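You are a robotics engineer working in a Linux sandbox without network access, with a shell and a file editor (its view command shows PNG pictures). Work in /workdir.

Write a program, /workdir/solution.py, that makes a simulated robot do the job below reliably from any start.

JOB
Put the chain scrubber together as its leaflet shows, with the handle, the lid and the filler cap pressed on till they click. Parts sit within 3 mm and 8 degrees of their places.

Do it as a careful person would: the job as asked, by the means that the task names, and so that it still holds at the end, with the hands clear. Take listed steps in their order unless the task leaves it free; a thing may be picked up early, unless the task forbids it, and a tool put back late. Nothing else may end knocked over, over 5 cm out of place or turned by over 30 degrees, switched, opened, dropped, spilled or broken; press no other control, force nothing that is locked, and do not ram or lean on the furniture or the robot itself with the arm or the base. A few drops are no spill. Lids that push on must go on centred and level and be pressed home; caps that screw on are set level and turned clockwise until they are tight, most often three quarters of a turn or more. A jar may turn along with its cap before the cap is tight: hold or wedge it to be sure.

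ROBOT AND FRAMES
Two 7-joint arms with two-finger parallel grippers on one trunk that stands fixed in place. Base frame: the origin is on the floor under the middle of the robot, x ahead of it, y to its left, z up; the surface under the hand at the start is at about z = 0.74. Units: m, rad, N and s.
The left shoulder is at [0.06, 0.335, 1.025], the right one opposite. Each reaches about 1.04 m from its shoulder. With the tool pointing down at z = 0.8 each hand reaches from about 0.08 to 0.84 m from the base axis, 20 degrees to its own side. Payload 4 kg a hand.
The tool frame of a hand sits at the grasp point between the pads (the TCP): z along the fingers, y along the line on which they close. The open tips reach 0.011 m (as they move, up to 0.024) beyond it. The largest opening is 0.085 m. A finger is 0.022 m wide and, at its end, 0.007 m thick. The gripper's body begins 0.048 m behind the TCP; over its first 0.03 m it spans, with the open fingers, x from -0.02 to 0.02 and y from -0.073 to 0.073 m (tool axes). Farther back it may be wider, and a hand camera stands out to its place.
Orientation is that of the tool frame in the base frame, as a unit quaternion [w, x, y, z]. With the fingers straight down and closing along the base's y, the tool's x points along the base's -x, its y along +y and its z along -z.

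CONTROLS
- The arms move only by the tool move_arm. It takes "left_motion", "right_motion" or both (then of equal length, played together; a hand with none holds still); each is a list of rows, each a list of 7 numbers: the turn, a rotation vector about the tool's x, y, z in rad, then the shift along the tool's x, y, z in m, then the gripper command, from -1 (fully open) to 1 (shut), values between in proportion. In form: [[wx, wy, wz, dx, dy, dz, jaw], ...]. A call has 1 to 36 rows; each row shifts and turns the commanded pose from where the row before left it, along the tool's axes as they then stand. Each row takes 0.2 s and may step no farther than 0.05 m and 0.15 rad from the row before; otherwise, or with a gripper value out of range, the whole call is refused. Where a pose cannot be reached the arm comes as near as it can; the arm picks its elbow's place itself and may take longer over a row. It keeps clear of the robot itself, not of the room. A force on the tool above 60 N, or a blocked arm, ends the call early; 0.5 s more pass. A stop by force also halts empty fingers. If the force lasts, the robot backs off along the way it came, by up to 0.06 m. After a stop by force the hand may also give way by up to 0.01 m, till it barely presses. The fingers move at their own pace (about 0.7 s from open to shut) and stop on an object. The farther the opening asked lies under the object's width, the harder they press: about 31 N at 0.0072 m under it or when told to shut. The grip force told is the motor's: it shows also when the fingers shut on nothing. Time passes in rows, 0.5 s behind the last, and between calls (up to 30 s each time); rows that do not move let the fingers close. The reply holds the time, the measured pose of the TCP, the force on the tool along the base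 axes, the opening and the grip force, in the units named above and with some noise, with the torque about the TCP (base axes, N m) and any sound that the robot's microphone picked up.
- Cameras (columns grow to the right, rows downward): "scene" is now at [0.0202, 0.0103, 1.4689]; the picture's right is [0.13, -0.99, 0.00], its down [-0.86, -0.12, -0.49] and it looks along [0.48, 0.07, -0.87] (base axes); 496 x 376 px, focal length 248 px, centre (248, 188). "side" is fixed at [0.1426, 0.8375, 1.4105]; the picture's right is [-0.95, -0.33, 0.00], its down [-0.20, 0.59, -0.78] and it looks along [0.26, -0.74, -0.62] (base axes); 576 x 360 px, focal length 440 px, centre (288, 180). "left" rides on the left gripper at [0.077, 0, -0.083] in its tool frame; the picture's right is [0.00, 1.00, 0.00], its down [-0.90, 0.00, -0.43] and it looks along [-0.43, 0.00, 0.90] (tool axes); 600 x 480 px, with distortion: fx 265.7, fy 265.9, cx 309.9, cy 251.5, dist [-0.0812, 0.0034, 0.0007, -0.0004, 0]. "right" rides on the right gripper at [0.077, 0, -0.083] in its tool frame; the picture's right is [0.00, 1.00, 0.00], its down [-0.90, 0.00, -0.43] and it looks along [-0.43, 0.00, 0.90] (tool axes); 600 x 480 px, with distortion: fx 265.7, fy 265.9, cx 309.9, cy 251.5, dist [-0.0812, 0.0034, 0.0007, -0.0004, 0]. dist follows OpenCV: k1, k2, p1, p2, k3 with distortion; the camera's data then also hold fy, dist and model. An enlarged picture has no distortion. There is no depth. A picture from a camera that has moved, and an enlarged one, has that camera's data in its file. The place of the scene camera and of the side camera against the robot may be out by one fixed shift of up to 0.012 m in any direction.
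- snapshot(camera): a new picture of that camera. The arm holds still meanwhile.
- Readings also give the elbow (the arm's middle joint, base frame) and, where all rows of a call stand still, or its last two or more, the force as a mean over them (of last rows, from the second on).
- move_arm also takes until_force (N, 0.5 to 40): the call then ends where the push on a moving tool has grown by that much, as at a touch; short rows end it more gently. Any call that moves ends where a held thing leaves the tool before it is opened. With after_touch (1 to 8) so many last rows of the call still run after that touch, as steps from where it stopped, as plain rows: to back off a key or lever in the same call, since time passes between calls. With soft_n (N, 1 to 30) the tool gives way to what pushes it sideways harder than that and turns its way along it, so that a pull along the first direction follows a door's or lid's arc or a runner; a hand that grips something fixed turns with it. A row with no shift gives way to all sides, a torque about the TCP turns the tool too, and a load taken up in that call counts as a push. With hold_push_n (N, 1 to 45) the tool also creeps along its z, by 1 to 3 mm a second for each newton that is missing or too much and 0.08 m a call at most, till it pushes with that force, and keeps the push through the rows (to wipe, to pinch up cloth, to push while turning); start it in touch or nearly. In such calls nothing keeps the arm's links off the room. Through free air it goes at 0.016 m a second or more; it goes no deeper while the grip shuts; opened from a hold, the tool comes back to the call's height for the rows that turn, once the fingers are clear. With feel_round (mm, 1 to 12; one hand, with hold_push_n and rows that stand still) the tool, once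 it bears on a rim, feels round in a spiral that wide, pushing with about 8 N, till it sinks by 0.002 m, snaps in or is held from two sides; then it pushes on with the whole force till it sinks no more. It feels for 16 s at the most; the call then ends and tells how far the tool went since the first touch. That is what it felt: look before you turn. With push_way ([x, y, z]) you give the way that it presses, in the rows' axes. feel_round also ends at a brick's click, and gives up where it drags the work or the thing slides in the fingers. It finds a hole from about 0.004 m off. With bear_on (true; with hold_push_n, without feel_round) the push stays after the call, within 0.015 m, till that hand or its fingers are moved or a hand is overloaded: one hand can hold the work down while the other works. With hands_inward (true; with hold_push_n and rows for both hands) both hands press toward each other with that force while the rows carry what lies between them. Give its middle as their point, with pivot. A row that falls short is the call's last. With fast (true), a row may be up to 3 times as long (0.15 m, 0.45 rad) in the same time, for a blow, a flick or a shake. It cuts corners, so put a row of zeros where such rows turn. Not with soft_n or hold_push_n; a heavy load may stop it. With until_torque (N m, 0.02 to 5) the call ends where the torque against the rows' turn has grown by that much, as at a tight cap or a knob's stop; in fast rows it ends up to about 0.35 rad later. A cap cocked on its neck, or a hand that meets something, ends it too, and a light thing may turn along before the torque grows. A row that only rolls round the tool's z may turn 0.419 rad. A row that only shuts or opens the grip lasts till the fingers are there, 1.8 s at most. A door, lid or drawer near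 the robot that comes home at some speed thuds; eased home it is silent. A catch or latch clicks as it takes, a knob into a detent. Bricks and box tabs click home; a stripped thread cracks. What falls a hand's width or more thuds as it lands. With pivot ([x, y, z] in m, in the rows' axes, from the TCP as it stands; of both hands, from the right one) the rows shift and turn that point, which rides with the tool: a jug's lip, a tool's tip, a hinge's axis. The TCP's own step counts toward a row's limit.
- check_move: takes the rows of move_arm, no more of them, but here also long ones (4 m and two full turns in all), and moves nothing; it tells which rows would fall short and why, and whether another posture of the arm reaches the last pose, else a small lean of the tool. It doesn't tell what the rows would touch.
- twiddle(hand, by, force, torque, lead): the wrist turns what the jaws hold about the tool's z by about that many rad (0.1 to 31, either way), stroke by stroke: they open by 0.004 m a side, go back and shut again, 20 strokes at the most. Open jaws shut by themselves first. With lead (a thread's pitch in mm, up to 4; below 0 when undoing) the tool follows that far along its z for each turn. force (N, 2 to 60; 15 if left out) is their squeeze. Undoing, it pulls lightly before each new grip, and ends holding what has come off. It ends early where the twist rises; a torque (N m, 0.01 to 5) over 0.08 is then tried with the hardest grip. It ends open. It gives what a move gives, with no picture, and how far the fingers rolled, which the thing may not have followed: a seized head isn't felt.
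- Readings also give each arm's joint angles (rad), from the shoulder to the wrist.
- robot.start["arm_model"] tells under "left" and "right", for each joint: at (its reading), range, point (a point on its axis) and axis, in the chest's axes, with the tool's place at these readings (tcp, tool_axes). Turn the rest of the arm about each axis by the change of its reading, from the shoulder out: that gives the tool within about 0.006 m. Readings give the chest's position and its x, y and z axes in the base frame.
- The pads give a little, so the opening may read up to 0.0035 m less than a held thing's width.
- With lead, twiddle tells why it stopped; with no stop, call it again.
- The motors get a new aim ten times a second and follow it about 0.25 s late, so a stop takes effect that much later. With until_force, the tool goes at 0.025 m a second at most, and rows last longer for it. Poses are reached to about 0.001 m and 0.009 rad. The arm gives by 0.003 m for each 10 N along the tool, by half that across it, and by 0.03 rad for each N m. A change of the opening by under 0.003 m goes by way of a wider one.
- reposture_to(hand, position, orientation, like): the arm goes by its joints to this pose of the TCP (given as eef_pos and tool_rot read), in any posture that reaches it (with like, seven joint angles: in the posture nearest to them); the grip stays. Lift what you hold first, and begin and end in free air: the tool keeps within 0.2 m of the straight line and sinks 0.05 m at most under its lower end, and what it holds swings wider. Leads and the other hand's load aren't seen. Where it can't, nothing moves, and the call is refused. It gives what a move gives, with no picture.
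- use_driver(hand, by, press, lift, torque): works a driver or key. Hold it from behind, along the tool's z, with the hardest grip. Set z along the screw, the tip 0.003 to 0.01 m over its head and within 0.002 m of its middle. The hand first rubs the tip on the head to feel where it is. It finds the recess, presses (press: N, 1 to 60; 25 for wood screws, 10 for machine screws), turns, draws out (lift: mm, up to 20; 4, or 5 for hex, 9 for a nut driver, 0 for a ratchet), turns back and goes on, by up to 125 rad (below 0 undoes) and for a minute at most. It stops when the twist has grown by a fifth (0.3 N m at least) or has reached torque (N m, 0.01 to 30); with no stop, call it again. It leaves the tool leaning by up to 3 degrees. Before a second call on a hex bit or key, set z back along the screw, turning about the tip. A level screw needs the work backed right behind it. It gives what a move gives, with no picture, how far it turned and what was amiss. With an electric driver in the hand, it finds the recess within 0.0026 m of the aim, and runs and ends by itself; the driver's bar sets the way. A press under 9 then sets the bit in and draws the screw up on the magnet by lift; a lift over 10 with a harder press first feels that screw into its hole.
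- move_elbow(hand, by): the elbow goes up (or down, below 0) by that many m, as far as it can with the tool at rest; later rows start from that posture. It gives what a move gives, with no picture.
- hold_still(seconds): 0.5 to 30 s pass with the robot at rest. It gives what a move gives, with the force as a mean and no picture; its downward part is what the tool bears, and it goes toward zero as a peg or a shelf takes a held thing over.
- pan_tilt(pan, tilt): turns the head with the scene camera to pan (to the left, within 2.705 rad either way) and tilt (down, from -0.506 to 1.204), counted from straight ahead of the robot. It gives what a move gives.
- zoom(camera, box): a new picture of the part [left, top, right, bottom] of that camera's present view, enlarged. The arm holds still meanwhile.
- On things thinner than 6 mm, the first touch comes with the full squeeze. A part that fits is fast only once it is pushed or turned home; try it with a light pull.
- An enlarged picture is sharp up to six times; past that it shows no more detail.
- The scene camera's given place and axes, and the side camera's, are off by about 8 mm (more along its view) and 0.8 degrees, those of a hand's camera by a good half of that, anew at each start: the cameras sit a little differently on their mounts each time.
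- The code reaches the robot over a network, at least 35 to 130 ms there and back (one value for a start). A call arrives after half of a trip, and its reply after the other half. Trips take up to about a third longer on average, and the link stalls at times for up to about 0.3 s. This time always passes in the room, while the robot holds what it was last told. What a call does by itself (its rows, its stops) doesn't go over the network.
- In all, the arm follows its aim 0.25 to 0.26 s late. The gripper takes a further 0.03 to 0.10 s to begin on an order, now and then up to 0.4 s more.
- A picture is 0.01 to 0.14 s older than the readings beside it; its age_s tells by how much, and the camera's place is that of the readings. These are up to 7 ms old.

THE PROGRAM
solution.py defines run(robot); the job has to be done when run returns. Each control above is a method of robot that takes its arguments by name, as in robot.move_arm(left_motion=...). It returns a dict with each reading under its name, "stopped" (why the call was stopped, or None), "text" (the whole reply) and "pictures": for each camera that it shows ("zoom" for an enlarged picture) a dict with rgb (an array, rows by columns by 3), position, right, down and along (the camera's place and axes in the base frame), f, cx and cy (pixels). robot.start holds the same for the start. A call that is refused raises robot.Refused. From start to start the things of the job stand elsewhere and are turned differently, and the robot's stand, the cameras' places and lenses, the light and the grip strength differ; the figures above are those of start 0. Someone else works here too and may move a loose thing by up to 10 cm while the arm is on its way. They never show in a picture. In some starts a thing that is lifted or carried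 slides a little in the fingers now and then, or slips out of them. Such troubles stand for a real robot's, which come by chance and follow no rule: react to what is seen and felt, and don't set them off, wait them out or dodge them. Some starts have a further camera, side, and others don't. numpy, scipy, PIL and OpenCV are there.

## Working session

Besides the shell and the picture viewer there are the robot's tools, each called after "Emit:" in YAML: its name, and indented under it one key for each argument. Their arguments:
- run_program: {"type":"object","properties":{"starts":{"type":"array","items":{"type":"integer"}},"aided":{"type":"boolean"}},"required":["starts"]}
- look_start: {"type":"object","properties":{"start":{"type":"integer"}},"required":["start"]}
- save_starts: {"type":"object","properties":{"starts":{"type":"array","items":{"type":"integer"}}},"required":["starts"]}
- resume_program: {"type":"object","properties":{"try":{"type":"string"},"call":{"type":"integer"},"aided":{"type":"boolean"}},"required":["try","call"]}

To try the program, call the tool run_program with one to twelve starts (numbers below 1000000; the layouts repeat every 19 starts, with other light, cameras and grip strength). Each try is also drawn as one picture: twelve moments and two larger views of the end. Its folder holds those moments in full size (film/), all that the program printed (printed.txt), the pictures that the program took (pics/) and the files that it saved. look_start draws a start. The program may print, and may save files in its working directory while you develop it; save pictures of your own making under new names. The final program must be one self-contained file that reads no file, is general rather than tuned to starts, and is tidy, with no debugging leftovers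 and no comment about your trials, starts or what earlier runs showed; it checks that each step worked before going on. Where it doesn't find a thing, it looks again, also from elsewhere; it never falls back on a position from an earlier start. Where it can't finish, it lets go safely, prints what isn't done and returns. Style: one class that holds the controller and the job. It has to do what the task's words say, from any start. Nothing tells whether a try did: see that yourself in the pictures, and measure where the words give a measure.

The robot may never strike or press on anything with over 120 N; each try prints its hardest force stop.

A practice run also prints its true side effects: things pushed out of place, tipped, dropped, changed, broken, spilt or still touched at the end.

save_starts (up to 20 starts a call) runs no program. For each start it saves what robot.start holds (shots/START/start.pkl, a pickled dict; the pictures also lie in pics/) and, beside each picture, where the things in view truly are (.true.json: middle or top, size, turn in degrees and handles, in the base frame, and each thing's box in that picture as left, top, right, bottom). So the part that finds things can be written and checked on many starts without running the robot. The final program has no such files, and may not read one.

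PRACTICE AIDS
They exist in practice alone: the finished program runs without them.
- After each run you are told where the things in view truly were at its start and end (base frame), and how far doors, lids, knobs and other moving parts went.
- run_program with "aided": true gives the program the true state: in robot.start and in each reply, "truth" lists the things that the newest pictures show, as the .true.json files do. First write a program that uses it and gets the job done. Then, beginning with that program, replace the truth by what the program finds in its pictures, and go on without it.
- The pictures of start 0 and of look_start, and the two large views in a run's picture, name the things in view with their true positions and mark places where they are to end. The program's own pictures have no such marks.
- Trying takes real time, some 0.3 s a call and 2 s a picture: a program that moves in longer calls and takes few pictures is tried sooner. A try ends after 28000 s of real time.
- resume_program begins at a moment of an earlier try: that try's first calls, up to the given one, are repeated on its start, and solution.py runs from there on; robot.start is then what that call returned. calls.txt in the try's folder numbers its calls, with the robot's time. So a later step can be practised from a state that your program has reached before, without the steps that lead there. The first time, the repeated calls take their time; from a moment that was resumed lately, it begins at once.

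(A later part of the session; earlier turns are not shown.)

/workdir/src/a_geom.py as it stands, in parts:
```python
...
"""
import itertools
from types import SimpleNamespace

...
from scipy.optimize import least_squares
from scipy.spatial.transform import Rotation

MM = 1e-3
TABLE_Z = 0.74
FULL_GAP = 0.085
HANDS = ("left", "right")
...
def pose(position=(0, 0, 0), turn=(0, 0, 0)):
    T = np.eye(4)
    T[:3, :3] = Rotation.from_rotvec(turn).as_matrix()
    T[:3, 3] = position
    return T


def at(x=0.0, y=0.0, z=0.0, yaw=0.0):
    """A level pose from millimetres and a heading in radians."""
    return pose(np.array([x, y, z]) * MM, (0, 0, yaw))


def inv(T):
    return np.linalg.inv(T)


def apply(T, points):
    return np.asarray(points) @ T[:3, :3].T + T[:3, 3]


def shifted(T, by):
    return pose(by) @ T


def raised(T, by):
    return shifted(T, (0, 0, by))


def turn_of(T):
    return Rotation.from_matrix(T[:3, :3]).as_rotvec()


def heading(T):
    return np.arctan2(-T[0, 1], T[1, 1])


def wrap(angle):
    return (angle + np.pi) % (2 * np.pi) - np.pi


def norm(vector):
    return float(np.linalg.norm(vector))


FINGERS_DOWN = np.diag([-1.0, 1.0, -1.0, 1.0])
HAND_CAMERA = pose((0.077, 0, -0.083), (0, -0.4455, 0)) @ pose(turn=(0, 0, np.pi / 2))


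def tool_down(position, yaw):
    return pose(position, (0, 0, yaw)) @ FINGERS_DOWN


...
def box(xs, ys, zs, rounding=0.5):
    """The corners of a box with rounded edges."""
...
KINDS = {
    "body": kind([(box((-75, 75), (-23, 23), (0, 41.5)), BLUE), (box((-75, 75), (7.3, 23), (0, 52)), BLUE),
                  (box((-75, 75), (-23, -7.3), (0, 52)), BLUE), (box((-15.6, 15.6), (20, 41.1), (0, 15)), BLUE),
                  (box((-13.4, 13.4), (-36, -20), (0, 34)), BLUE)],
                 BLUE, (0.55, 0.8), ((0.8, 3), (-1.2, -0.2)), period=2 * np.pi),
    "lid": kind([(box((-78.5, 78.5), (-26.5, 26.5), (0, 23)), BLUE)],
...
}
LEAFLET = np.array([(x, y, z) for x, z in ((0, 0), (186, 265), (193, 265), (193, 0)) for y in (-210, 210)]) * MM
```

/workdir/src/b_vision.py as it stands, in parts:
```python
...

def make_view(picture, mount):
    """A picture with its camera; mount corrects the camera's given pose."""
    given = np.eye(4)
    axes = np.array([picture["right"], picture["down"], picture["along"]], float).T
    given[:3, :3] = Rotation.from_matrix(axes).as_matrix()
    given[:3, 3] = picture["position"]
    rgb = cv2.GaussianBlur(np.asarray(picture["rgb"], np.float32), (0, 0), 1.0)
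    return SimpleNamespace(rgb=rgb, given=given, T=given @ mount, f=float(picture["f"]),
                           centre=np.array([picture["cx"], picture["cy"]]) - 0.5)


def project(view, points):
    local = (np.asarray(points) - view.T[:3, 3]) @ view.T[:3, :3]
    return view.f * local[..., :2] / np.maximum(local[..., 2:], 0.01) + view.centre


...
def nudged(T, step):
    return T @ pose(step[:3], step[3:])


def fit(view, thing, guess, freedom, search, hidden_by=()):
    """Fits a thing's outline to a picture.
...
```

View /workdir/v/a.png

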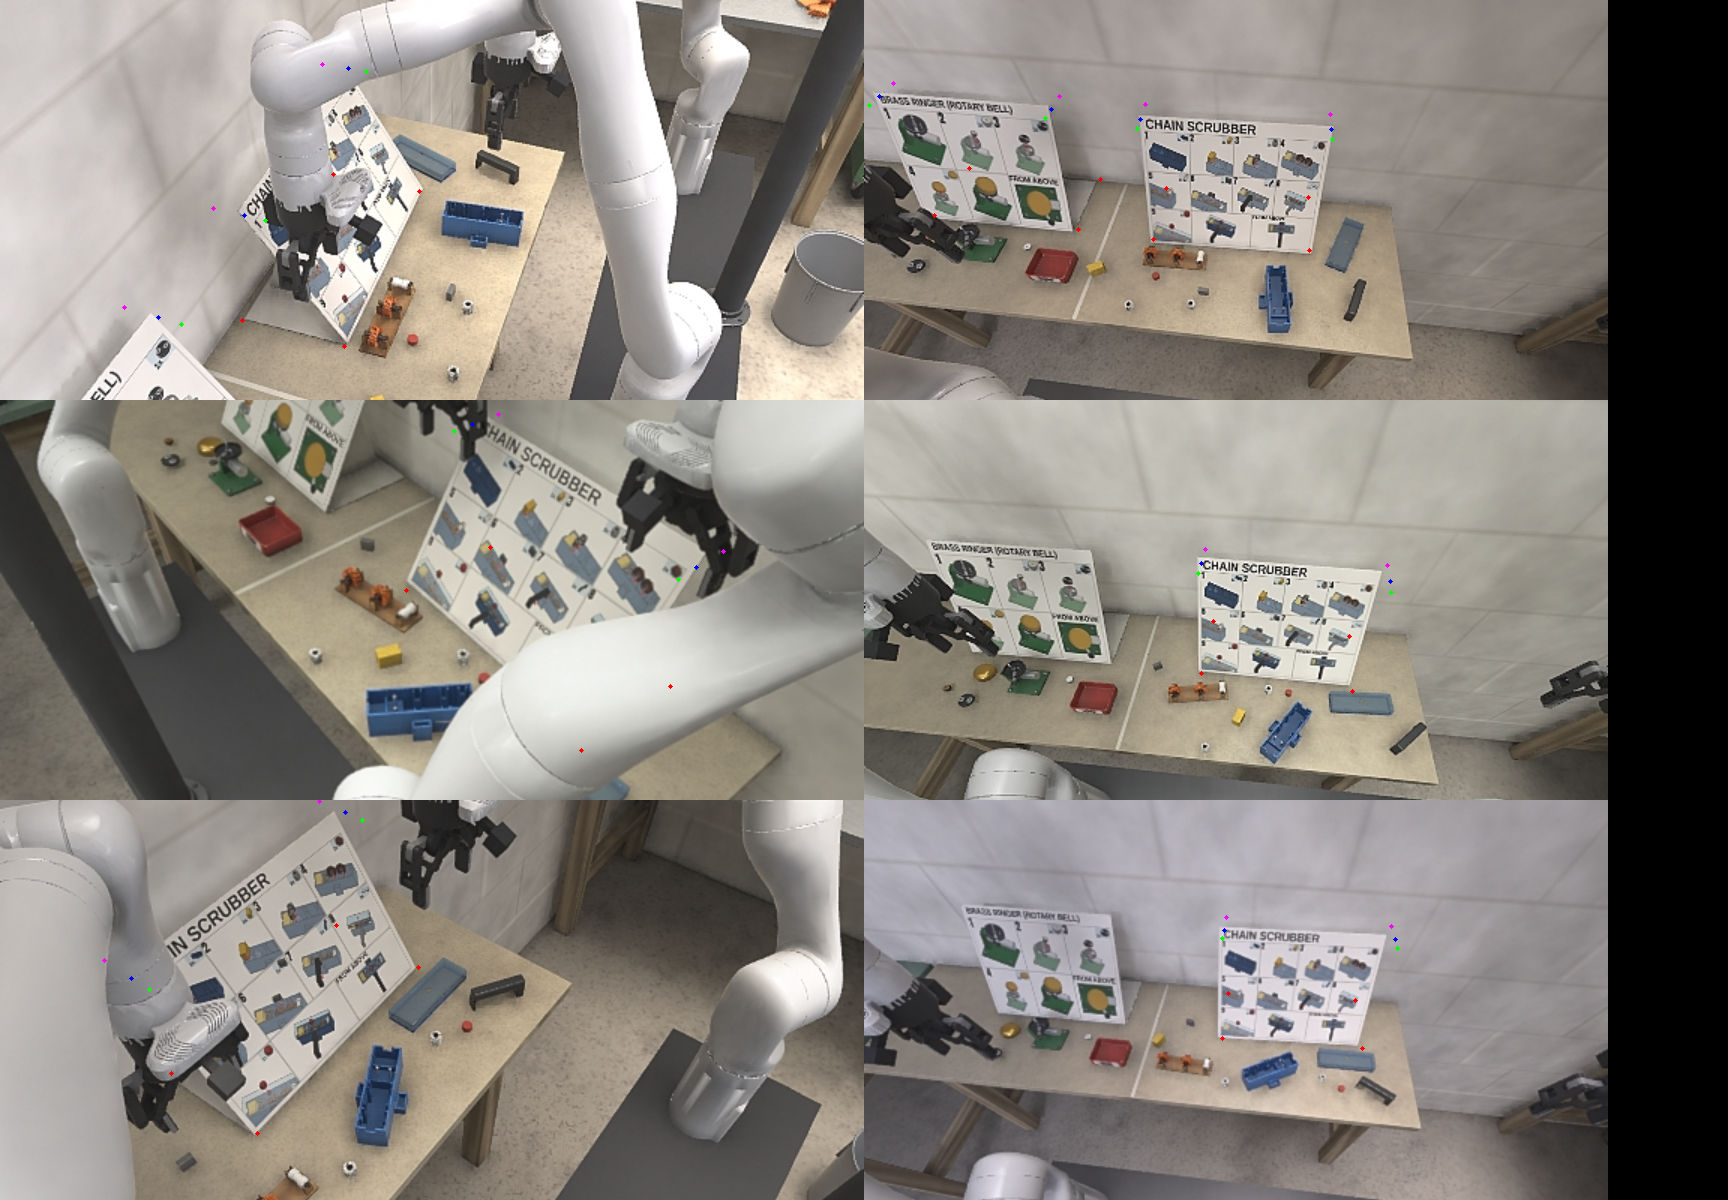

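```bash
cd /workdir && python3 - <<'E'
import re
s=open('src/a_geom.py').read()
s=s.replace("(186, 265), (193, 265)","(140, 265), (193, 265)")
s=s.replace("HAND_CAMERA = pose((0.077, 0, -0.083), (0, -0.4455, 0)) @ pose(turn=(0, 0, np.pi / 2))\n","")
s=s.replace("import itertools\n","import functools\nimport itertools\n").replace("from scipy.spatial.transform","from scipy.spatial import ConvexHull\nfrom scipy.spatial.transform")
s+='''

# ---------------------------------------------------------------- the gripper and the assembly

def tip_reach(gap):
    """How far the fingertips reach beyond the TCP."""
    return np.interp(gap / MM, (10, 21, 32, 42, 64, 85), (24.3, 24.1, 23.3, 22.4, 18, 10.6)) * MM


def finger_shape(gap):
    inner, tip = gap / MM / 2, tip_reach(gap) / MM
    finger = [box((-11, 11), (inner, inner + 7.5), (tip - 38, tip)),
              box((-14, 14), (inner + 2, inner + 22), (tip - 55, tip - 30)),
              box((-20, 20), (inner + 2, inner + 36), (-50, tip - 45))]
    return finger + [piece * (1, -1, 1) for piece in finger]


HAND_SHAPE = [box((-20, 20), (-73, 73), (-100, -48)), box((-42, 42), (-42, 42), (-300, -78)),
              box((40, 100), (-22, 22), (-128, -72)), box((0, 76), (-50, 50), (-182, -148))]


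def surface_points(pieces):
    """Points spread over the bounding boxes of the pieces."""
    grid = np.array([w for w in itertools.product(np.linspace(0, 1, 5), repeat=3) if min(w) == 0 or max(w) == 1])
    return np.vstack([piece.min(0) + grid * np.ptp(piece, axis=0) for piece in pieces])


@functools.cache
def gripper_points(gap):
    return surface_points(finger_shape(gap) + HAND_SHAPE)


def placed(T, pieces):
    return [apply(T, piece) for piece in pieces]


def clearance(points, obstacles):
    """The least distance of the points from convex obstacles, which are given by their faces' planes."""
    return min((points @ planes[:, :3].T + planes[:, 3]).max(1).min() for planes in obstacles)


def like_turns(period):
    """The turns about the vertical that leave a thing looking the same."""
    return np.arange(0, 2 * np.pi - 0.01, period or np.pi / 6)


def handling(width, tips, yaw, entry, drop=0.0, offset=0.0, click=False):
    """How a part is handled, in millimetres.

    It is gripped across width with the fingertips at the height tips, offset along its y, the hand turned by yaw.
    It meets its guides at the height entry over its seat, and is let go at the height drop.
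    """
    reach = tip_reach(width * MM) / MM
    return SimpleNamespace(width=width * MM, tool=at(0, offset, tips + reach, yaw) @ FINGERS_DOWN,
                           entry=entry * MM, drop=drop * MM, click=click)


HANDLING = {
    "pad": handling(21, 20, np.pi / 2, entry=31, drop=11.5),
    "brush": handling(18, 11, 0, entry=27, drop=16.5),
    "wheel": handling(14.5, 7, 0, entry=26, drop=12),
    "roller": handling(16, -2.5, np.pi / 2, entry=19, drop=18.5),
    "magnet": handling(24, 13.5, np.pi / 2, entry=12, offset=6),
    "handle": handling(18, 26, np.pi / 2, entry=24, offset=36, click=True),
    "lid": handling(53, 8, 0, entry=6, click=True),
    "cap": handling(17.5, 8.5, 0, entry=7, click=True),
}

# The leaflet's steps, with each part's seat in the frame of the body.
STEPS = [("pad", at(-61, 0, 21.5)), ("brush", at(-35, 10, 25.3)), ("brush", at(-35, -10, 25.3)),
         ("wheel", at(-3, 0, 29.5)), ("wheel", at(35, 0, 29.5)), ("roller", at(62, 0, 36.8)),
         ("magnet", at(0, 32.5, 3)), ("handle", at(0, -76.8, 10)), ("lid", at(0, 0, 46)), ("cap", at(0, 0, 62))]
'''
open('src/a_geom.py','w').write(s)
s=open('src/b_vision.py').read()
a=s.index('def make_view'); b=s.index('def project')
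s=s[:a]+'''def camera_pose(picture):
    axes = np.array([picture["right"], picture["down"], picture["along"]], float).T
    return pose(picture["position"], Rotation.from_matrix(axes).as_rotvec())


def make_view(picture, T):
    """A picture with the pose of its camera."""
    rgb = cv2.GaussianBlur(np.asarray(picture["rgb"], np.float32), (0, 0), 1.0)
    return SimpleNamespace(rgb=rgb, T=T, f=float(picture["f"]), centre=np.array([picture["cx"], picture["cy"]]) - 0.5)


'''+s[b:]
s+='''

def solve_mount(sightings, mount, body):
    """The camera's pose on its hand and the body's on the table, from (view, fit) pairs of several hand poses."""
    def unpack(x):
        return nudged(mount, x[:6]), body @ pose((*x[6:8], 0), (0, 0, x[8]))

    def misses(x):
        camera, T = unpack(x)
        parts = [x[:6] / (0.01, 0.01, 0.01, 0.02, 0.02, 0.02)]
        for view, found in sightings:
            moved = SimpleNamespace(T=view.tool @ camera, f=view.f, centre=view.centre)
            parts.append(((project(moved, apply(T, found.points)) - found.edges) * found.normals).sum(1))
        return np.concatenate(parts)

    result = least_squares(misses, np.zeros(9), x_scale=0.01, loss="soft_l1", f_scale=0.5)
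    return *unpack(result.x), np.median(abs(result.fun))
'''
open('src/b_vision.py','w').write(s)
E
cat > src/d_job.py <<'E'


# ---------------------------------------------------------------- the controller and the job

class Assembler:
    TRAVEL_Z = TABLE_Z + 0.15

    def __init__(self, robot):
        self.robot = robot
        self.readings = dict(robot.start)
        self.lens = dict(robot.start["pictures"])
        self.given_mount = {hand: inv(self.tool(hand)) @ camera_pose(self.lens[hand]) for hand in HANDS}
        self.mount = dict(self.given_mount)
        self.calibrated = set()
        self.opening = dict.fromkeys(HANDS, FULL_GAP)
        self.working = None
        self.things, self.boards = [], []
        self.body = self.held = None
        self.clicks = 0

    # ------------------------------------------------------------ moving

    def call(self, control, **arguments):
        reply = getattr(self.robot, control)(**arguments)
        self.readings.update(reply)
        self.clicks += "click" in reply["text"]
        return reply

    def tool(self, hand):
        w, x, y, z = self.readings[f"{hand}_tool_rot"]
        return pose(self.readings[f"{hand}_eef_pos"], Rotation.from_quat((x, y, z, w)).as_rotvec())

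    def gap(self, hand):
        return self.readings[f"{hand}_finger_gap"]

    @staticmethod
    def side(hand):
        return 1 if hand == "left" else -1

    def from_shoulder(self, hand, T):
        """The level distance and the bearing of a pose from the hand's shoulder."""
        x, y = T[0, 3] - 0.06, T[1, 3] - 0.335 * self.side(hand)
        return np.hypot(x, y), np.arctan2(y, x)

    def wrist_angle(self, hand, T):
        """About where the last joint stands at a tool pose."""
        return wrap(np.pi + self.side(hand) * (self.from_shoulder(hand, T)[1] - heading(T)))

    def spin_to(self, hand, target):
        """The turn about the vertical to a pose, the way round that keeps the last joint in its range."""
        here, angle = self.tool(hand), self.readings[f"{hand}_joint angles"][6]
        swing = self.from_shoulder(hand, target)[1] - self.from_shoulder(hand, here)[1]
        about = swing - self.side(hand) * (self.wrist_angle(hand, target) - angle)
        return about + wrap(heading(target) - heading(here) - about)

    @staticmethod
    def line(start, end, spin=0.0, stride=0.04):
        """Poses, one for each row, along the straight line between two poses."""
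        rest, shift = turn_of(inv(at(yaw=spin) @ start) @ end), end[:3, 3] - start[:3, 3]
        count = int(max(norm(shift) / stride, (abs(spin) + norm(rest)) / 0.14)) + 1
        poses = [at(yaw=spin * k / count) @ start @ pose(turn=rest * k / count) for k in range(1, count + 1)]
        for k, T in enumerate(poses, 1):
            T[:3, 3] = start[:3, 3] + shift * k / count
        return poses

    def follow(self, hand, poses, pause=0, **options):
        """Plays poses as rows, then some rows at rest, and returns why the hand was stopped, if it was."""
        poses = [self.tool(hand), *poses]
        poses += poses[-1:] * pause
        jaw = float(np.clip(1 - 2 * self.opening[hand] / FULL_GAP, -1, 1))
        steps = [inv(before) @ after for before, after in zip(poses, poses[1:])]
        rows = [[*np.r_[turn_of(step), step[:3, 3]].round(7).tolist(), jaw] for step in steps]
        for first in range(0, len(rows), 36):
            stopped = self.call("move_arm", **{f"{hand}_motion": rows[first:first + 36]}, **options)["stopped"]
            if stopped:
                return stopped
        return None

    def move(self, hand, target, stride=0.04, pause=0, **options):
        return self.follow(hand, self.line(self.tool(hand), target, stride=stride), pause, **options)

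    def settle(self, hand, target):
        """Moves to a pose as exactly as the arm can."""
        self.move(hand, target, stride=0.02, pause=2)
        for _ in range(4):
            miss = inv(self.tool(hand)) @ target
            if abs(target[:3, 3] - self.tool(hand)[:3, 3]).max() < 0.55 * MM and abs(turn_of(miss)).max() < 0.006:
                break
            self.follow(hand, [self.tool(hand) @ pose(0.6 * miss[:3, 3], 0.6 * turn_of(miss))], pause=1)

    def grip(self, hand, opening):
        self.opening[hand] = opening
        self.follow(hand, [], pause=1)

    def obstacles(self, but=()):
        """The face planes of the leaflets, of the wall behind them and of boxes round the things on the table."""
        corners = [apply(board, LEAFLET) for board in self.boards]
        for thing in self.things:
            if not any(thing is other for other in (*but, self.held)):
                points = np.vstack(KINDS[thing.name].solid)
                corners.append(apply(thing.T, list(itertools.product(*zip(points.min(0), points.max(0))))))
        wall = max(board[0, 3] for board in self.boards) + LEAFLET[:, 0].max()
        return [ConvexHull(points).equations for points in corners] + [np.array([[-1, 0, 0, wall]])]

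    def outer_points(self, hand):
        points = gripper_points(round(max(self.gap(hand), self.opening[hand]), 3))
        if self.held:
            points = np.vstack([points, apply(self.held.in_hand, surface_points(KINDS[self.held.name].solid))])
        return points

    def travel(self, hand, target):
        """Goes up, across and down to a pose, at the lowest height that is clear of everything."""
        here, spin = self.tool(hand), self.spin_to(hand, target)
        points, obstacles = self.outer_points(hand), self.obstacles()
        routes = []
        for rise, back in itertools.product((0, 0.07, 0.14, 0.21), (0, 0.06)):
            height = max(self.TRAVEL_Z + rise, min(here[2, 3], target[2, 3]))
            start, end = (raised(T, max(height - T[2, 3], 0)) for T in (here, target))
            first, last = (shifted(T, (-back, 0, 0)) for T in (start, end))
            across = self.line(first, last, spin)
            room = min(clearance(apply(T, points), obstacles) for T in across)
            routes.append((room, [*self.line(here, start), *self.line(start, first), *across,
                                  *self.line(last, end), *self.line(end, target)]))
            if room > 0.025:
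                break
        stopped = self.follow(hand, max(routes, key=lambda route: route[0])[1], pause=2)
        miss = inv(self.tool(hand)) @ target
        if stopped or norm(miss[:3, 3]) > 0.01 or norm(turn_of(miss)) > 0.05:
            raise RuntimeError(f"the {hand} hand did not arrive ({stopped or 'out of reach'})")

    def park(self, hand):
        self.travel(hand, tool_down((0.28, 0.52 * self.side(hand), TABLE_Z + 0.29), 0))

    def use(self, hand):
        """Makes room for a hand and, the first time, calibrates its camera."""
        if self.working not in (None, hand):
            self.park(self.working)
        self.working = hand
        if hand not in self.calibrated:
            self.calibrate(hand)

    def awkwardness(self, hand, T, points, obstacles):
        """A cost of a tool pose that grows near obstacles and towards the ends of the arm's ranges."""
        distance = self.from_shoulder(hand, T)[0]
        cramped = max(0.02 - clearance(apply(T, points), obstacles), 0) / 0.005
        twisted = max(abs(self.wrist_angle(hand, T)) - 2.2, 0) / 0.25
        stretched = max(distance - 0.55, 0.25 - distance, 0) / 0.06
        return cramped ** 2 + twisted ** 2 + stretched ** 2

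    # ------------------------------------------------------------ seeing

    def look(self, hand, points, margin):
        """An enlarged picture of the points from a hand's camera."""
        lens = self.lens[hand]
        local = apply(inv(self.tool(hand) @ self.mount[hand]), points)
        flat, border = local[:, :2] / local[:, 2:], margin / local[:, 2].mean()
        flat = np.clip(flat, -1.3, 1.3)
        flat *= 1 + lens.get("dist", [0])[0] * (flat ** 2).sum(1, keepdims=True)
        size = np.array(lens["rgb"].shape[1::-1])
        half = size * np.clip(((np.ptp(flat, axis=0) / 2 + border) * lens["f"] / size).max(), 1 / 12, 1 / 2)
        middle = np.clip((flat.min(0) + flat.max(0)) / 2 * lens["f"] + (lens["cx"], lens["cy"]), half, size - half)
        frame = np.r_[middle - half, middle + half].round().astype(int).tolist()
        picture = self.call("zoom", camera=hand, box=frame)["pictures"]["zoom"]
        # The picture tells the hand's turn more finely than the readings do.
        tool = camera_pose(picture) @ inv(self.given_mount[hand])
        tool[:3, 3] = self.tool(hand)[:3, 3]
        view = make_view(picture, tool @ self.mount[hand])
        view.tool, view.fingers = tool, placed(tool, finger_shape(self.gap(hand)))
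        return view

    def look_at(self, hand, thing, margin):
        return self.look(hand, apply(thing.T, np.vstack(KINDS[thing.name].solid)), margin)

    def calibrate(self, hand):
        """Finds how the camera really sits on a hand, by looking at the body from several sides."""
        self.opening[hand] = FULL_GAP
        bearing = self.from_shoulder(hand, self.body.T)[1]
        turns = np.array([-2.0, -1.0, 0, 1.0, 2.0]) * np.sign(self.side(hand) * self.readings[f"{hand}_joint angles"][6])
        sightings = []
        for turn, height, aside in zip(turns, (0.19, 0.115, 0.17, 0.115, 0.14), (0, 0, 0.05, 0, -0.05)):
            target = tool_down((*self.body.T[:2, 3], TABLE_Z + height), bearing + np.pi + turn) @ pose((0, aside, 0))
            while clearance(apply(target, gripper_points(FULL_GAP)), self.obstacles()) < 0.03:
                target = shifted(target, (-0.01, 0, 0.005))
            self.travel(hand, target)
            self.call("hold_still", seconds=0.5)
            view = self.look_at(hand, self.body, 0.012 if sightings else 0.035)
            rough = fit(view, KINDS["body"], self.body.T, (0.02, 0.02, 0, 0, 0, 0.1), 0.012 if sightings else 0.025, view.fingers)
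            found = fit(view, KINDS["body"], rough.T, (0.005, 0.005, 0.005, 0.01, 0.01, 0.02), 0.004, view.fingers)
            self.note("calib", view, self.body, found, view.fingers)
            if found.quality > 0.5:
                sightings.append((view, found))
                self.mount[hand], self.body.T, miss = solve_mount(sightings, self.given_mount[hand], self.body.T)
        d = inv(self.given_mount[hand]) @ self.mount[hand]
        print("mount", hand, (d[:3, 3] / MM).round(2), (turn_of(d) / MM).round(1), round(miss, 2))
        if len(sightings) < 4:
            raise RuntimeError("the body was not seen well enough to calibrate on it")
        self.calibrated.add(hand)

    def covers(self, view, thing):
        """What may hide a thing's outline in a picture."""
        others = [other for other in self.things if other is not thing and (other.seat is not None or other is self.held)]
        return view.fingers + [piece for other in others for piece in placed(other.T, KINDS[other.name].solid)]

    def measure(self, hand, thing, search):
        view = self.look_at(hand, thing, search + 0.006)
        model = KINDS[thing.name]
        hidden = self.covers(view, thing)
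        found = fit(view, model, thing.T, (search, search, 0, 0, 0, 0.1 if model.period else 0), search, hidden)
        self.note("measure", view, thing, found, hidden)
        if found.quality > 0.4:
            thing.T = found.T
        if thing is self.body:
            for other in self.things:
                if other.seat is not None:
                    other.T = thing.T @ other.seat
        return found.quality > 0.4

    def measure_held(self, hand):
        thing = self.held
        thing.T = self.tool(hand) @ thing.in_hand
        view = self.look_at(hand, thing, 0.008)
        axes = abs(thing.in_hand[:3, :3].T)
        freedom = np.r_[axes @ (0.002, 0.001, 0.0002), axes @ (0, 0.0, 0.0)].round(5)
        found = fit(view, KINDS[thing.name], view.tool @ thing.in_hand, freedom, 0.002, view.fingers)
        self.note("held", view, thing, found, view.fingers)
        if found.quality > 0.4:
            thing.T, thing.in_hand = found.T, inv(view.tool) @ found.T

    # ------------------------------------------------------------ the job

    def plan(self, thing, seat):
        """The hand, the part's pose among those that look alike, and the tool's pose on the part."""
        model, how = KINDS[thing.name], HANDLING[thing.name]
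        points = gripper_points(round(how.width + 0.016, 3))
        around_part, around_seat = self.obstacles(but=[thing]), self.obstacles(but=self.things)
        options = []
        for hand, roll in itertools.product(HANDS, like_turns(min(model.period, np.pi))):
            grasp = how.tool @ at(yaw=roll)
            put = self.body.T @ seat @ grasp
            cost = self.awkwardness(hand, put, points, around_seat) + 0.5 * (hand != self.working)
            for turn in like_turns(model.period):
                T = thing.T @ at(yaw=turn)
                spin = abs(self.wrist_angle(hand, put) - self.wrist_angle(hand, T @ grasp))
                options.append((cost + self.awkwardness(hand, T @ grasp, points, around_part) + 0.3 * spin, hand, T, grasp))
        best = min(options, key=lambda option: option[0])
        print("plan", thing.name, round(best[0], 2), best[1])
        return best[1:]

    def pick(self, hand, thing, grasp):
        how = HANDLING[thing.name]
        self.opening[hand] = FULL_GAP
        self.travel(hand, raised(thing.T @ grasp, 0.085))
        self.call("hold_still", seconds=0.5)
        self.measure(hand, thing, 0.005)
        self.opening[hand] = how.width + 0.016
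        self.settle(hand, raised(thing.T @ grasp, 0.025))
        self.measure(hand, thing, 0.002)
        self.settle(hand, raised(thing.T @ grasp, 0.02))
        if self.move(hand, thing.T @ grasp, stride=0.005, until_force=5):
            raise RuntimeError("the fingers met something")
        self.settle(hand, thing.T @ grasp)
        self.grip(hand, how.width + 0.003)
        self.grip(hand, how.width - 0.008)
        print("gripped", self.gap(hand), self.readings[f"{hand}_gripper_force"], self.readings[f"{hand}_ft_force"])
        miss = inv(self.tool(hand)) @ thing.T @ grasp
        self.held, thing.in_hand = thing, shifted(inv(grasp), miss[:3, 3] * (1, 0, 1))
        self.move(hand, raised(self.tool(hand), 0.06), stride=0.015, pause=2)
        self.measure_held(hand)

    def place(self, hand, thing, seat):
        how = HANDLING[thing.name]

        def target(height):
            return raised(self.body.T @ seat @ inv(thing.in_hand), height)

        if thing.name == "lid":
            self.travel(hand, target(0.07) @ pose((0, 0.09, 0)))
        else:
            self.travel(hand, target(max(0.085 - seat[2, 3], 0.03)))
        self.call("hold_still", seconds=0.5)
        self.measure_held(hand)
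        self.measure(hand, self.body, 0.003)
        if thing.name == "lid":
            self.move(hand, target(0.05))
        self.settle(hand, target(how.entry + 0.004))
        self.trace(hand, "aligned", target(0))
        stopped = self.move(hand, target(how.drop or -0.002), stride=0.003, until_force=4)
        self.trace(hand, f"lowered {stopped}", target(0))
        if how.click:
            stopped = self.move(hand, raised(self.tool(hand), target(-0.01)[2, 3] - self.tool(hand)[2, 3]), stride=0.002, until_force=25)
            self.trace(hand, f"pushed {stopped}", target(0))
        self.grip(hand, self.gap(hand) + 0.006)
        self.trace(hand, "released", target(0))
        self.held, thing.seat, thing.T = None, seat, self.body.T @ seat
        self.move(hand, raised(self.tool(hand), 0.025), stride=0.01)
        self.opening[hand] = FULL_GAP
        self.move(hand, raised(self.tool(hand), TABLE_Z + 0.14 - self.tool(hand)[2, 3]), pause=3)
        self.measure(hand, self.body, 0.003)
        view = self.look_at(hand, thing, 0.012)
        self.note("seated", view, thing, SimpleNamespace(T=thing.T, quality=0, step=np.zeros(6)), [])

    def run(self):
        self.survey()
        for name, seat in STEPS:
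            thing = next(thing for thing in self.things if thing.name == name and thing.seat is None)
            hand, thing.T, grasp = self.plan(thing, seat)
            self.use(hand)
            self.pick(hand, thing, grasp)
            self.place(hand, thing, seat)
        self.park(self.working)


def run(robot):
    Assembler(robot).run()
E
cat > src/z_dev.py <<'E'


import pickle, traceback
from PIL import Image
np.set_printoptions(suppress=True, linewidth=200)
NAMES = {'scrubber body': 'body', 'scrubber lid': 'lid', 'scrap tray': 'tray', 'brush stand': 'stand', 'wiper pad': 'pad', 'brush wheel': 'wheel', 'guide roller': 'roller', 'scrubber handle': 'handle', 'swarf magnet': 'magnet', 'filler cap': 'cap', 'side brush': 'brush'}
def true_pose(t):
    n = NAMES[t['name']]; P = np.vstack(KINDS[n].solid); mid = (P.min(0) + P.max(0)) / 2
    if n == 'stand': mid[2] = 0.0145
    return pose(t['centre'], (0, 0, np.radians(t['yaw']))) @ pose(-mid)

class Dev(Assembler):
    count = 0; log = []; truth = []
    def call(self, control, **a):
        r = super().call(control, **a); self.count += 1
        if r.get('truth') and r.get('pictures'): self.truth = r['truth']
        if r.get('pictures'): self.lastpic = list(r['pictures'].values())[0]
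        extra = {k: v for k, v in r.items() if not k.startswith(('left', 'right', 'chest', 'head')) and k not in ('stopped', 'text', 'pictures', 'truth', 'time_s')}
        if extra or 'click' in r['text'] or 'thud' in r['text']: print('   #', self.count, 'EXTRA', extra, [l for l in r['text'].split('\n') if 'click' in l or 'thud' in l or 'sound' in l])
        return r
    def survey(self):
        self.boards = [at(560, 100, 740)]
        for h in HANDS:
            T = self.tool(h); self.move(h, shifted(T, (min(0.42 - T[0, 3], 0), 0, max(1.03 - T[2, 3], 0)))); self.park(h)
        self.call('pan_tilt', pan=0.12, tilt=1.05); self.call('snapshot', camera='scene')
        self.boards = [pose((*t['centre'][:2], 0.74), (0, 0, np.radians(t['yaw'] + 90))) @ at(-96.5) for t in self.truth if t['name'] == 'leaflet']
        for t in self.truth:
            if t['name'] in NAMES:
                T = true_pose(t); T[2, 3] = TABLE_Z + KINDS[NAMES[t['name']]].rests[0][2, 3]
                self.things.append(SimpleNamespace(name=NAMES[t['name']], T=T, seat=None))
        self.body = next(t for t in self.things if t.name == 'body')
    def note(self, what, view, thing, found, hidden):
        ts = [t for t in self.truth if NAMES.get(t['name']) == thing.name]; err = ''
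        if ts:
            t = min(ts, key=lambda t: norm(true_pose(t)[:3, 3] - found.T[:3, 3]))
            err = f"vs truth {((found.T[:3, 3] - true_pose(t)[:3, 3]) / MM).round(1)} {(np.degrees(heading(found.T)) - t['yaw'] + 90) % 180 - 90:.1f} tilt {t['tilt']}"
        print(f"{self.count} {what} {thing.name} q{found.quality:.2f} step {(found.step / MM).round(1)} {err}")
        name = f"{self.count:03d}_{what}_{thing.name}"
        Image.fromarray(self.lastpic['rgb']).save(name + '.png')
        self.log.append(dict(name=name, kind=thing.name, view={k: v for k, v in vars(view).items() if k != 'rgb'}, T=found.T, guess=thing.T, hidden=hidden, truth=self.truth, body=self.body.T))
    def trace(self, hand, what, ref):
        d = self.tool(hand)[:3, 3] - ref[:3, 3]
        print(f"{self.count}   {what[:50]} d {(d / MM).round(1)} rot {(turn_of(inv(ref) @ self.tool(hand)) / MM).round(0)} F {self.readings[hand + '_ft_force']} gap {self.gap(hand)} q7 {self.readings[hand + '_joint angles'][6]} ({self.wrist_angle(hand, self.tool(hand)):.2f}) t {self.readings['time_s']}")

def run(robot):
    d = Dev(robot)
    try: d.run()
    except Exception: print(traceback.format_exc()[-900:])
    pickle.dump(d.log, open('log.pkl', 'wb'))
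E
cat src/[a-d]*.py src/z_dev.py > solution.py && python3 -c "import solution"
```

```text
(no output)
```

Emit:
run_program:
  starts: [1]
  aided: true

```text
start 1: the program ran to its end; ended at 17 s after 7 calls; force stops 0; side effects: none; picture: runs/009_start1/film.png
truly, at the start (base frame, m): scrubber body middle [0.402, -0.041, 0.766], turned 7.0 degrees; brush wheel middle [0.493, 0.279, 0.765], turned -89.0 degrees; brush wheel middle [0.495, 0.211, 0.765], turned -89.0 degrees; guide roller middle [0.496, 0.153, 0.765], turned -89.0 degrees; side brush middle [0.35, 0.298, 0.75], turned 120.0 degrees; side brush middle [0.369, 0.155, 0.75], turned -141.0 degrees; wiper pad middle [0.438, 0.404, 0.754], turned -147.0 degrees; swarf magnet middle [0.408, 0.132, 0.751], turned -92.0 degrees; scrubber handle middle [0.423, -0.224, 0.76], turned -108.0 degrees; scrubber lid middle [0.59, -0.211, 0.751], turned 160.0 degrees; filler cap middle [0.436, 0.255, 0.748], turned 99.0 degrees; brush stand middle [0.494, 0.219, 0.754], turned -89.0 degrees; scrap tray middle [0.433, 0.515, 0.754], turned -90.0 degrees; leaflet middle [0.642, 0.088, 0.873], turned -88.0 degrees; new gear middle [0.483, 0.605, 0.746], turned -90.0 degrees; leaflet middle [0.644, 0.72, 0.873], turned -90.0 degrees
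truly, at the end (base frame, m): scrubber body middle [0.402, -0.041, 0.766], turned 7.0 degrees; brush wheel middle [0.493, 0.279, 0.765], turned -89.0 degrees; brush wheel middle [0.495, 0.211, 0.765], turned -89.0 degrees; guide roller middle [0.496, 0.153, 0.765], turned -89.0 degrees; side brush middle [0.35, 0.298, 0.75], turned 120.0 degrees; side brush middle [0.369, 0.155, 0.75], turned -141.0 degrees; wiper pad middle [0.438, 0.404, 0.754], turned -147.0 degrees; swarf magnet middle [0.408, 0.132, 0.751], turned -92.0 degrees; scrubber handle middle [0.423, -0.224, 0.76], turned -108.0 degrees; scrubber lid middle [0.59, -0.211, 0.751], turned 160.0 degrees; filler cap middle [0.436, 0.255, 0.748], turned 99.0 degrees; scrap tray middle [0.433, 0.515, 0.754], turned -90.0 degrees; new gear middle [0.483, 0.605, 0.746], turned -90.0 degrees
   # 7 EXTRA {'taken': ''} []
Traceback (most recent call last):
  File "solution.py", line 882, in run
    try: d.run()
         ~~~~~^^
  File "solution.py", line 827, in run
    hand, thing.T, grasp = self.plan(thing, seat)
                           ~~~~~~~~~^^^^^^^^^^^^^
  File "solution.py", line 756, in plan
    around_part, around_seat = self.obstacles(but=[thing]), self.obstacles(but=self.things)
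                               ~~~~~~~~~~~~~~^^^^^^^^^^^^^
  File "solution.py", line 623, in obstacles
    wall = max(board[0, 3] for board in self.boards) + LEAFLET[:, 0].max()
           ~~~^^^^^^^^^^^^^^^^^^^^^^^^^^^^^^^^^^^^^^
ValueError: max() iterable argument is empty
```

```bash
cd /workdir && python3 - <<'E'
s=open('src/z_dev.py').read()
s=s.replace("self.call('snapshot', camera='scene')\n","self.call('snapshot', camera='scene')\n        self.truth = self.truth + [t for t in self.robot.start['truth'] if t['name'] not in [u['name'] for u in self.truth]]\n")
s=s.replace("'truth', 'time_s')","'truth', 'time_s', 'taken')")
open('src/z_dev.py','w').write(s)
E
cat > mk.sh <<'E'
cd /workdir; cat src/[a-d]*.py src/z_dev.py $1 > solution.py && python3 -c "import solution"
E
sh mk.sh
```

```text
(no output)
```

Emit:
run_program:
  starts: [1]
  aided: true

```text
start 1: the program ran to its end; ended at 475 s after 368 calls; force stops 0; side effects: none; picture: runs/010_start1/film.png
truly, at the start (base frame, m): scrubber body middle [0.402, -0.041, 0.766], turned 7.0 degrees; brush wheel middle [0.493, 0.279, 0.765], turned -89.0 degrees; brush wheel middle [0.495, 0.211, 0.765], turned -89.0 degrees; guide roller middle [0.496, 0.153, 0.765], turned -89.0 degrees; side brush middle [0.35, 0.298, 0.75], turned 120.0 degrees; side brush middle [0.369, 0.155, 0.75], turned -141.0 degrees; wiper pad middle [0.438, 0.404, 0.754], turned -147.0 degrees; swarf magnet middle [0.408, 0.132, 0.751], turned -92.0 degrees; scrubber handle middle [0.423, -0.224, 0.76], turned -108.0 degrees; scrubber lid middle [0.59, -0.211, 0.751], turned 160.0 degrees; filler cap middle [0.436, 0.255, 0.748], turned 99.0 degrees; brush stand middle [0.494, 0.219, 0.754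], turned -89.0 degrees; scrap tray middle [0.433, 0.515, 0.754], turned -90.0 degrees; leaflet middle [0.642, 0.088, 0.873], turned -88.0 degrees; new gear middle [0.483, 0.605, 0.746], turned -90.0 degrees; leaflet middle [0.644, 0.72, 0.873], turned -90.0 degrees
truly, at the end (base frame, m): scrubber body middle [0.4, -0.016, 0.766], turned 9.0 degrees; brush wheel middle [0.398, -0.018, 0.771], turned -170.0 degrees; brush wheel middle [0.486, -0.215, 0.756], turned 91.0 degrees; guide roller middle [0.461, -0.008, 0.778], turned -171.0 degrees; side brush middle [0.364, -0.014, 0.776], turned 55.0 degrees; side brush middle [0.368, -0.033, 0.776], turned -162.0 degrees; wiper pad middle [0.341, -0.027, 0.776], turned -168.0 degrees; swarf magnet middle [0.396, 0.014, 0.755], turned -170.0 degrees; scrubber handle middle [0.413, -0.093, 0.773], turned 9.0 degrees; scrubber lid middle [0.401, -0.018, 0.798], turned -171.0 degrees; filler cap middle [0.401, -0.018, 0.812], turned 69.0 degrees; scrap tray middle [0.433, 0.515, 0.754], turned -90.0 degrees; new gear middle [0.483, 0.605, 0.746], turned -90.0 degrees
] rot [ 0.  0. -1.] F [-0.1, -0.2, 0.8] gap 0.0525 q7 -0.913 (-0.58) t 419.2
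   # 332 EXTRA {'heard': 'snap'} []
332   pushed None d [-0.2 -0.1 -0.4] rot [-0. -0. -3.] F [-2.7, -4.4, 20.0] gap 0.0525 q7 -0.913 (-0.58) t 420.9
333   released d [-0.3 -0.3 -0.3] rot [ 0.  0. -1.] F [0.7, 0.0, 0.3] gap 0.0588 q7 -0.913 (-0.58) t 422.3
   # 336 EXTRA {'2.07 times; it has an f, cx and cy of its own': ''} []
336 measure body q0.00 step [0. 0. 0. 0. 0. 0.] vs truth [0.4 0.3 0. ] 0.3 tilt 0
   # 337 EXTRA {'1.73 times; it has an f, cx and cy of its own': ''} []
337 seated lid q0.00 step [0. 0. 0. 0. 0. 0.] vs truth [-0.2  0.8 -0.5] 0.3 tilt 0
plan cap 0.56 left
   # 341 EXTRA {'5.96 times; it has an f, cx and cy of its own': ''} []
341 measure cap q0.57 step [-0.2  0.   0.   0.   0.   0. ] vs truth [-0.2 -0.1  0.5] -60.0 tilt 0
   # 346 EXTRA {'5.93 times; it has an f, cx and cy of its own': ''} []
346 measure cap q0.54 step [ 0.1 -0.2  0.   0.   0.   0. ] vs truth [ 0.1 -0.2  0.5] -60.0 tilt 0
gripped 0.0179 27.2 [0.1, -1.1, 0.4]
   # 353 EXTRA {'5.88 times; it has an f, cx and cy of its own': ''} []
353 held cap q0.43 step [-0.1 -0.7  0.   0.   0.   0. ] vs truth [ 0.1 -0.   0.4] -60.2 tilt 0
   # 356 EXTRA {'5.88 times; it has an f, cx and cy of its own': ''} []
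356 held cap q0.50 step [0.1 0.  0.  0.  0.  0. ] vs truth [ 0.3 -1.   0.3] -60.4 tilt 0
   # 357 EXTRA {'1.84 times; it has an f, cx and cy of its own': ''} []
357 measure body q0.00 step [0. 0. 0. 0. 0. 0.] vs truth [0.4 0.3 0. ] 0.3 tilt 0
360   aligned d [ 0.3  0.3 11.1] rot [0. 2. 2.] F [0.2, 0.7, 0.1] gap 0.0179 q7 -0.389 (-0.44) t 460.4
   # 361 EXTRA {'heard': 'snap', 'stopped in row 5 (left hand)': "the force on the tool changed by as much as was asked; the commanded pose now lies on the row's line, as far along as the tool got"} []
361   lowered stopped in row 5 (left hand): the force on d [0.1 0.3 1.3] rot [-1. -4.  4.] F [0.3, 0.6, -0.2] gap 0.0179 q7 -0.386 (-0.44) t 462.1
362   pushed None d [0.1 0.3 1.2] rot [-1. -4.  4.] F [-4.3, 4.9, 20.9] gap 0.0179 q7 -0.387 (-0.44) t 463.8
363   released d [0.1 0.4 1.2] rot [ 1. -4.  4.] F [0.4, -0.1, 0.0] gap 0.0234 q7 -0.387 (-0.44) t 465.2
   # 366 EXTRA {'1.98 times; it has an f, cx and cy of its own': ''} []
366 measure body q0.00 step [0. 0. 0. 0. 0. 0.] vs truth [ 0.4 -0.7  0. ] 0.3 tilt 0
   # 367 EXTRA {'5.95 times; it has an f, cx and cy of its own': ''} []
367 seated cap q0.00 step [0. 0. 0. 0. 0. 0.] vs truth [-0.2 -1.2 -1.5] -59.7 tilt 0
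```

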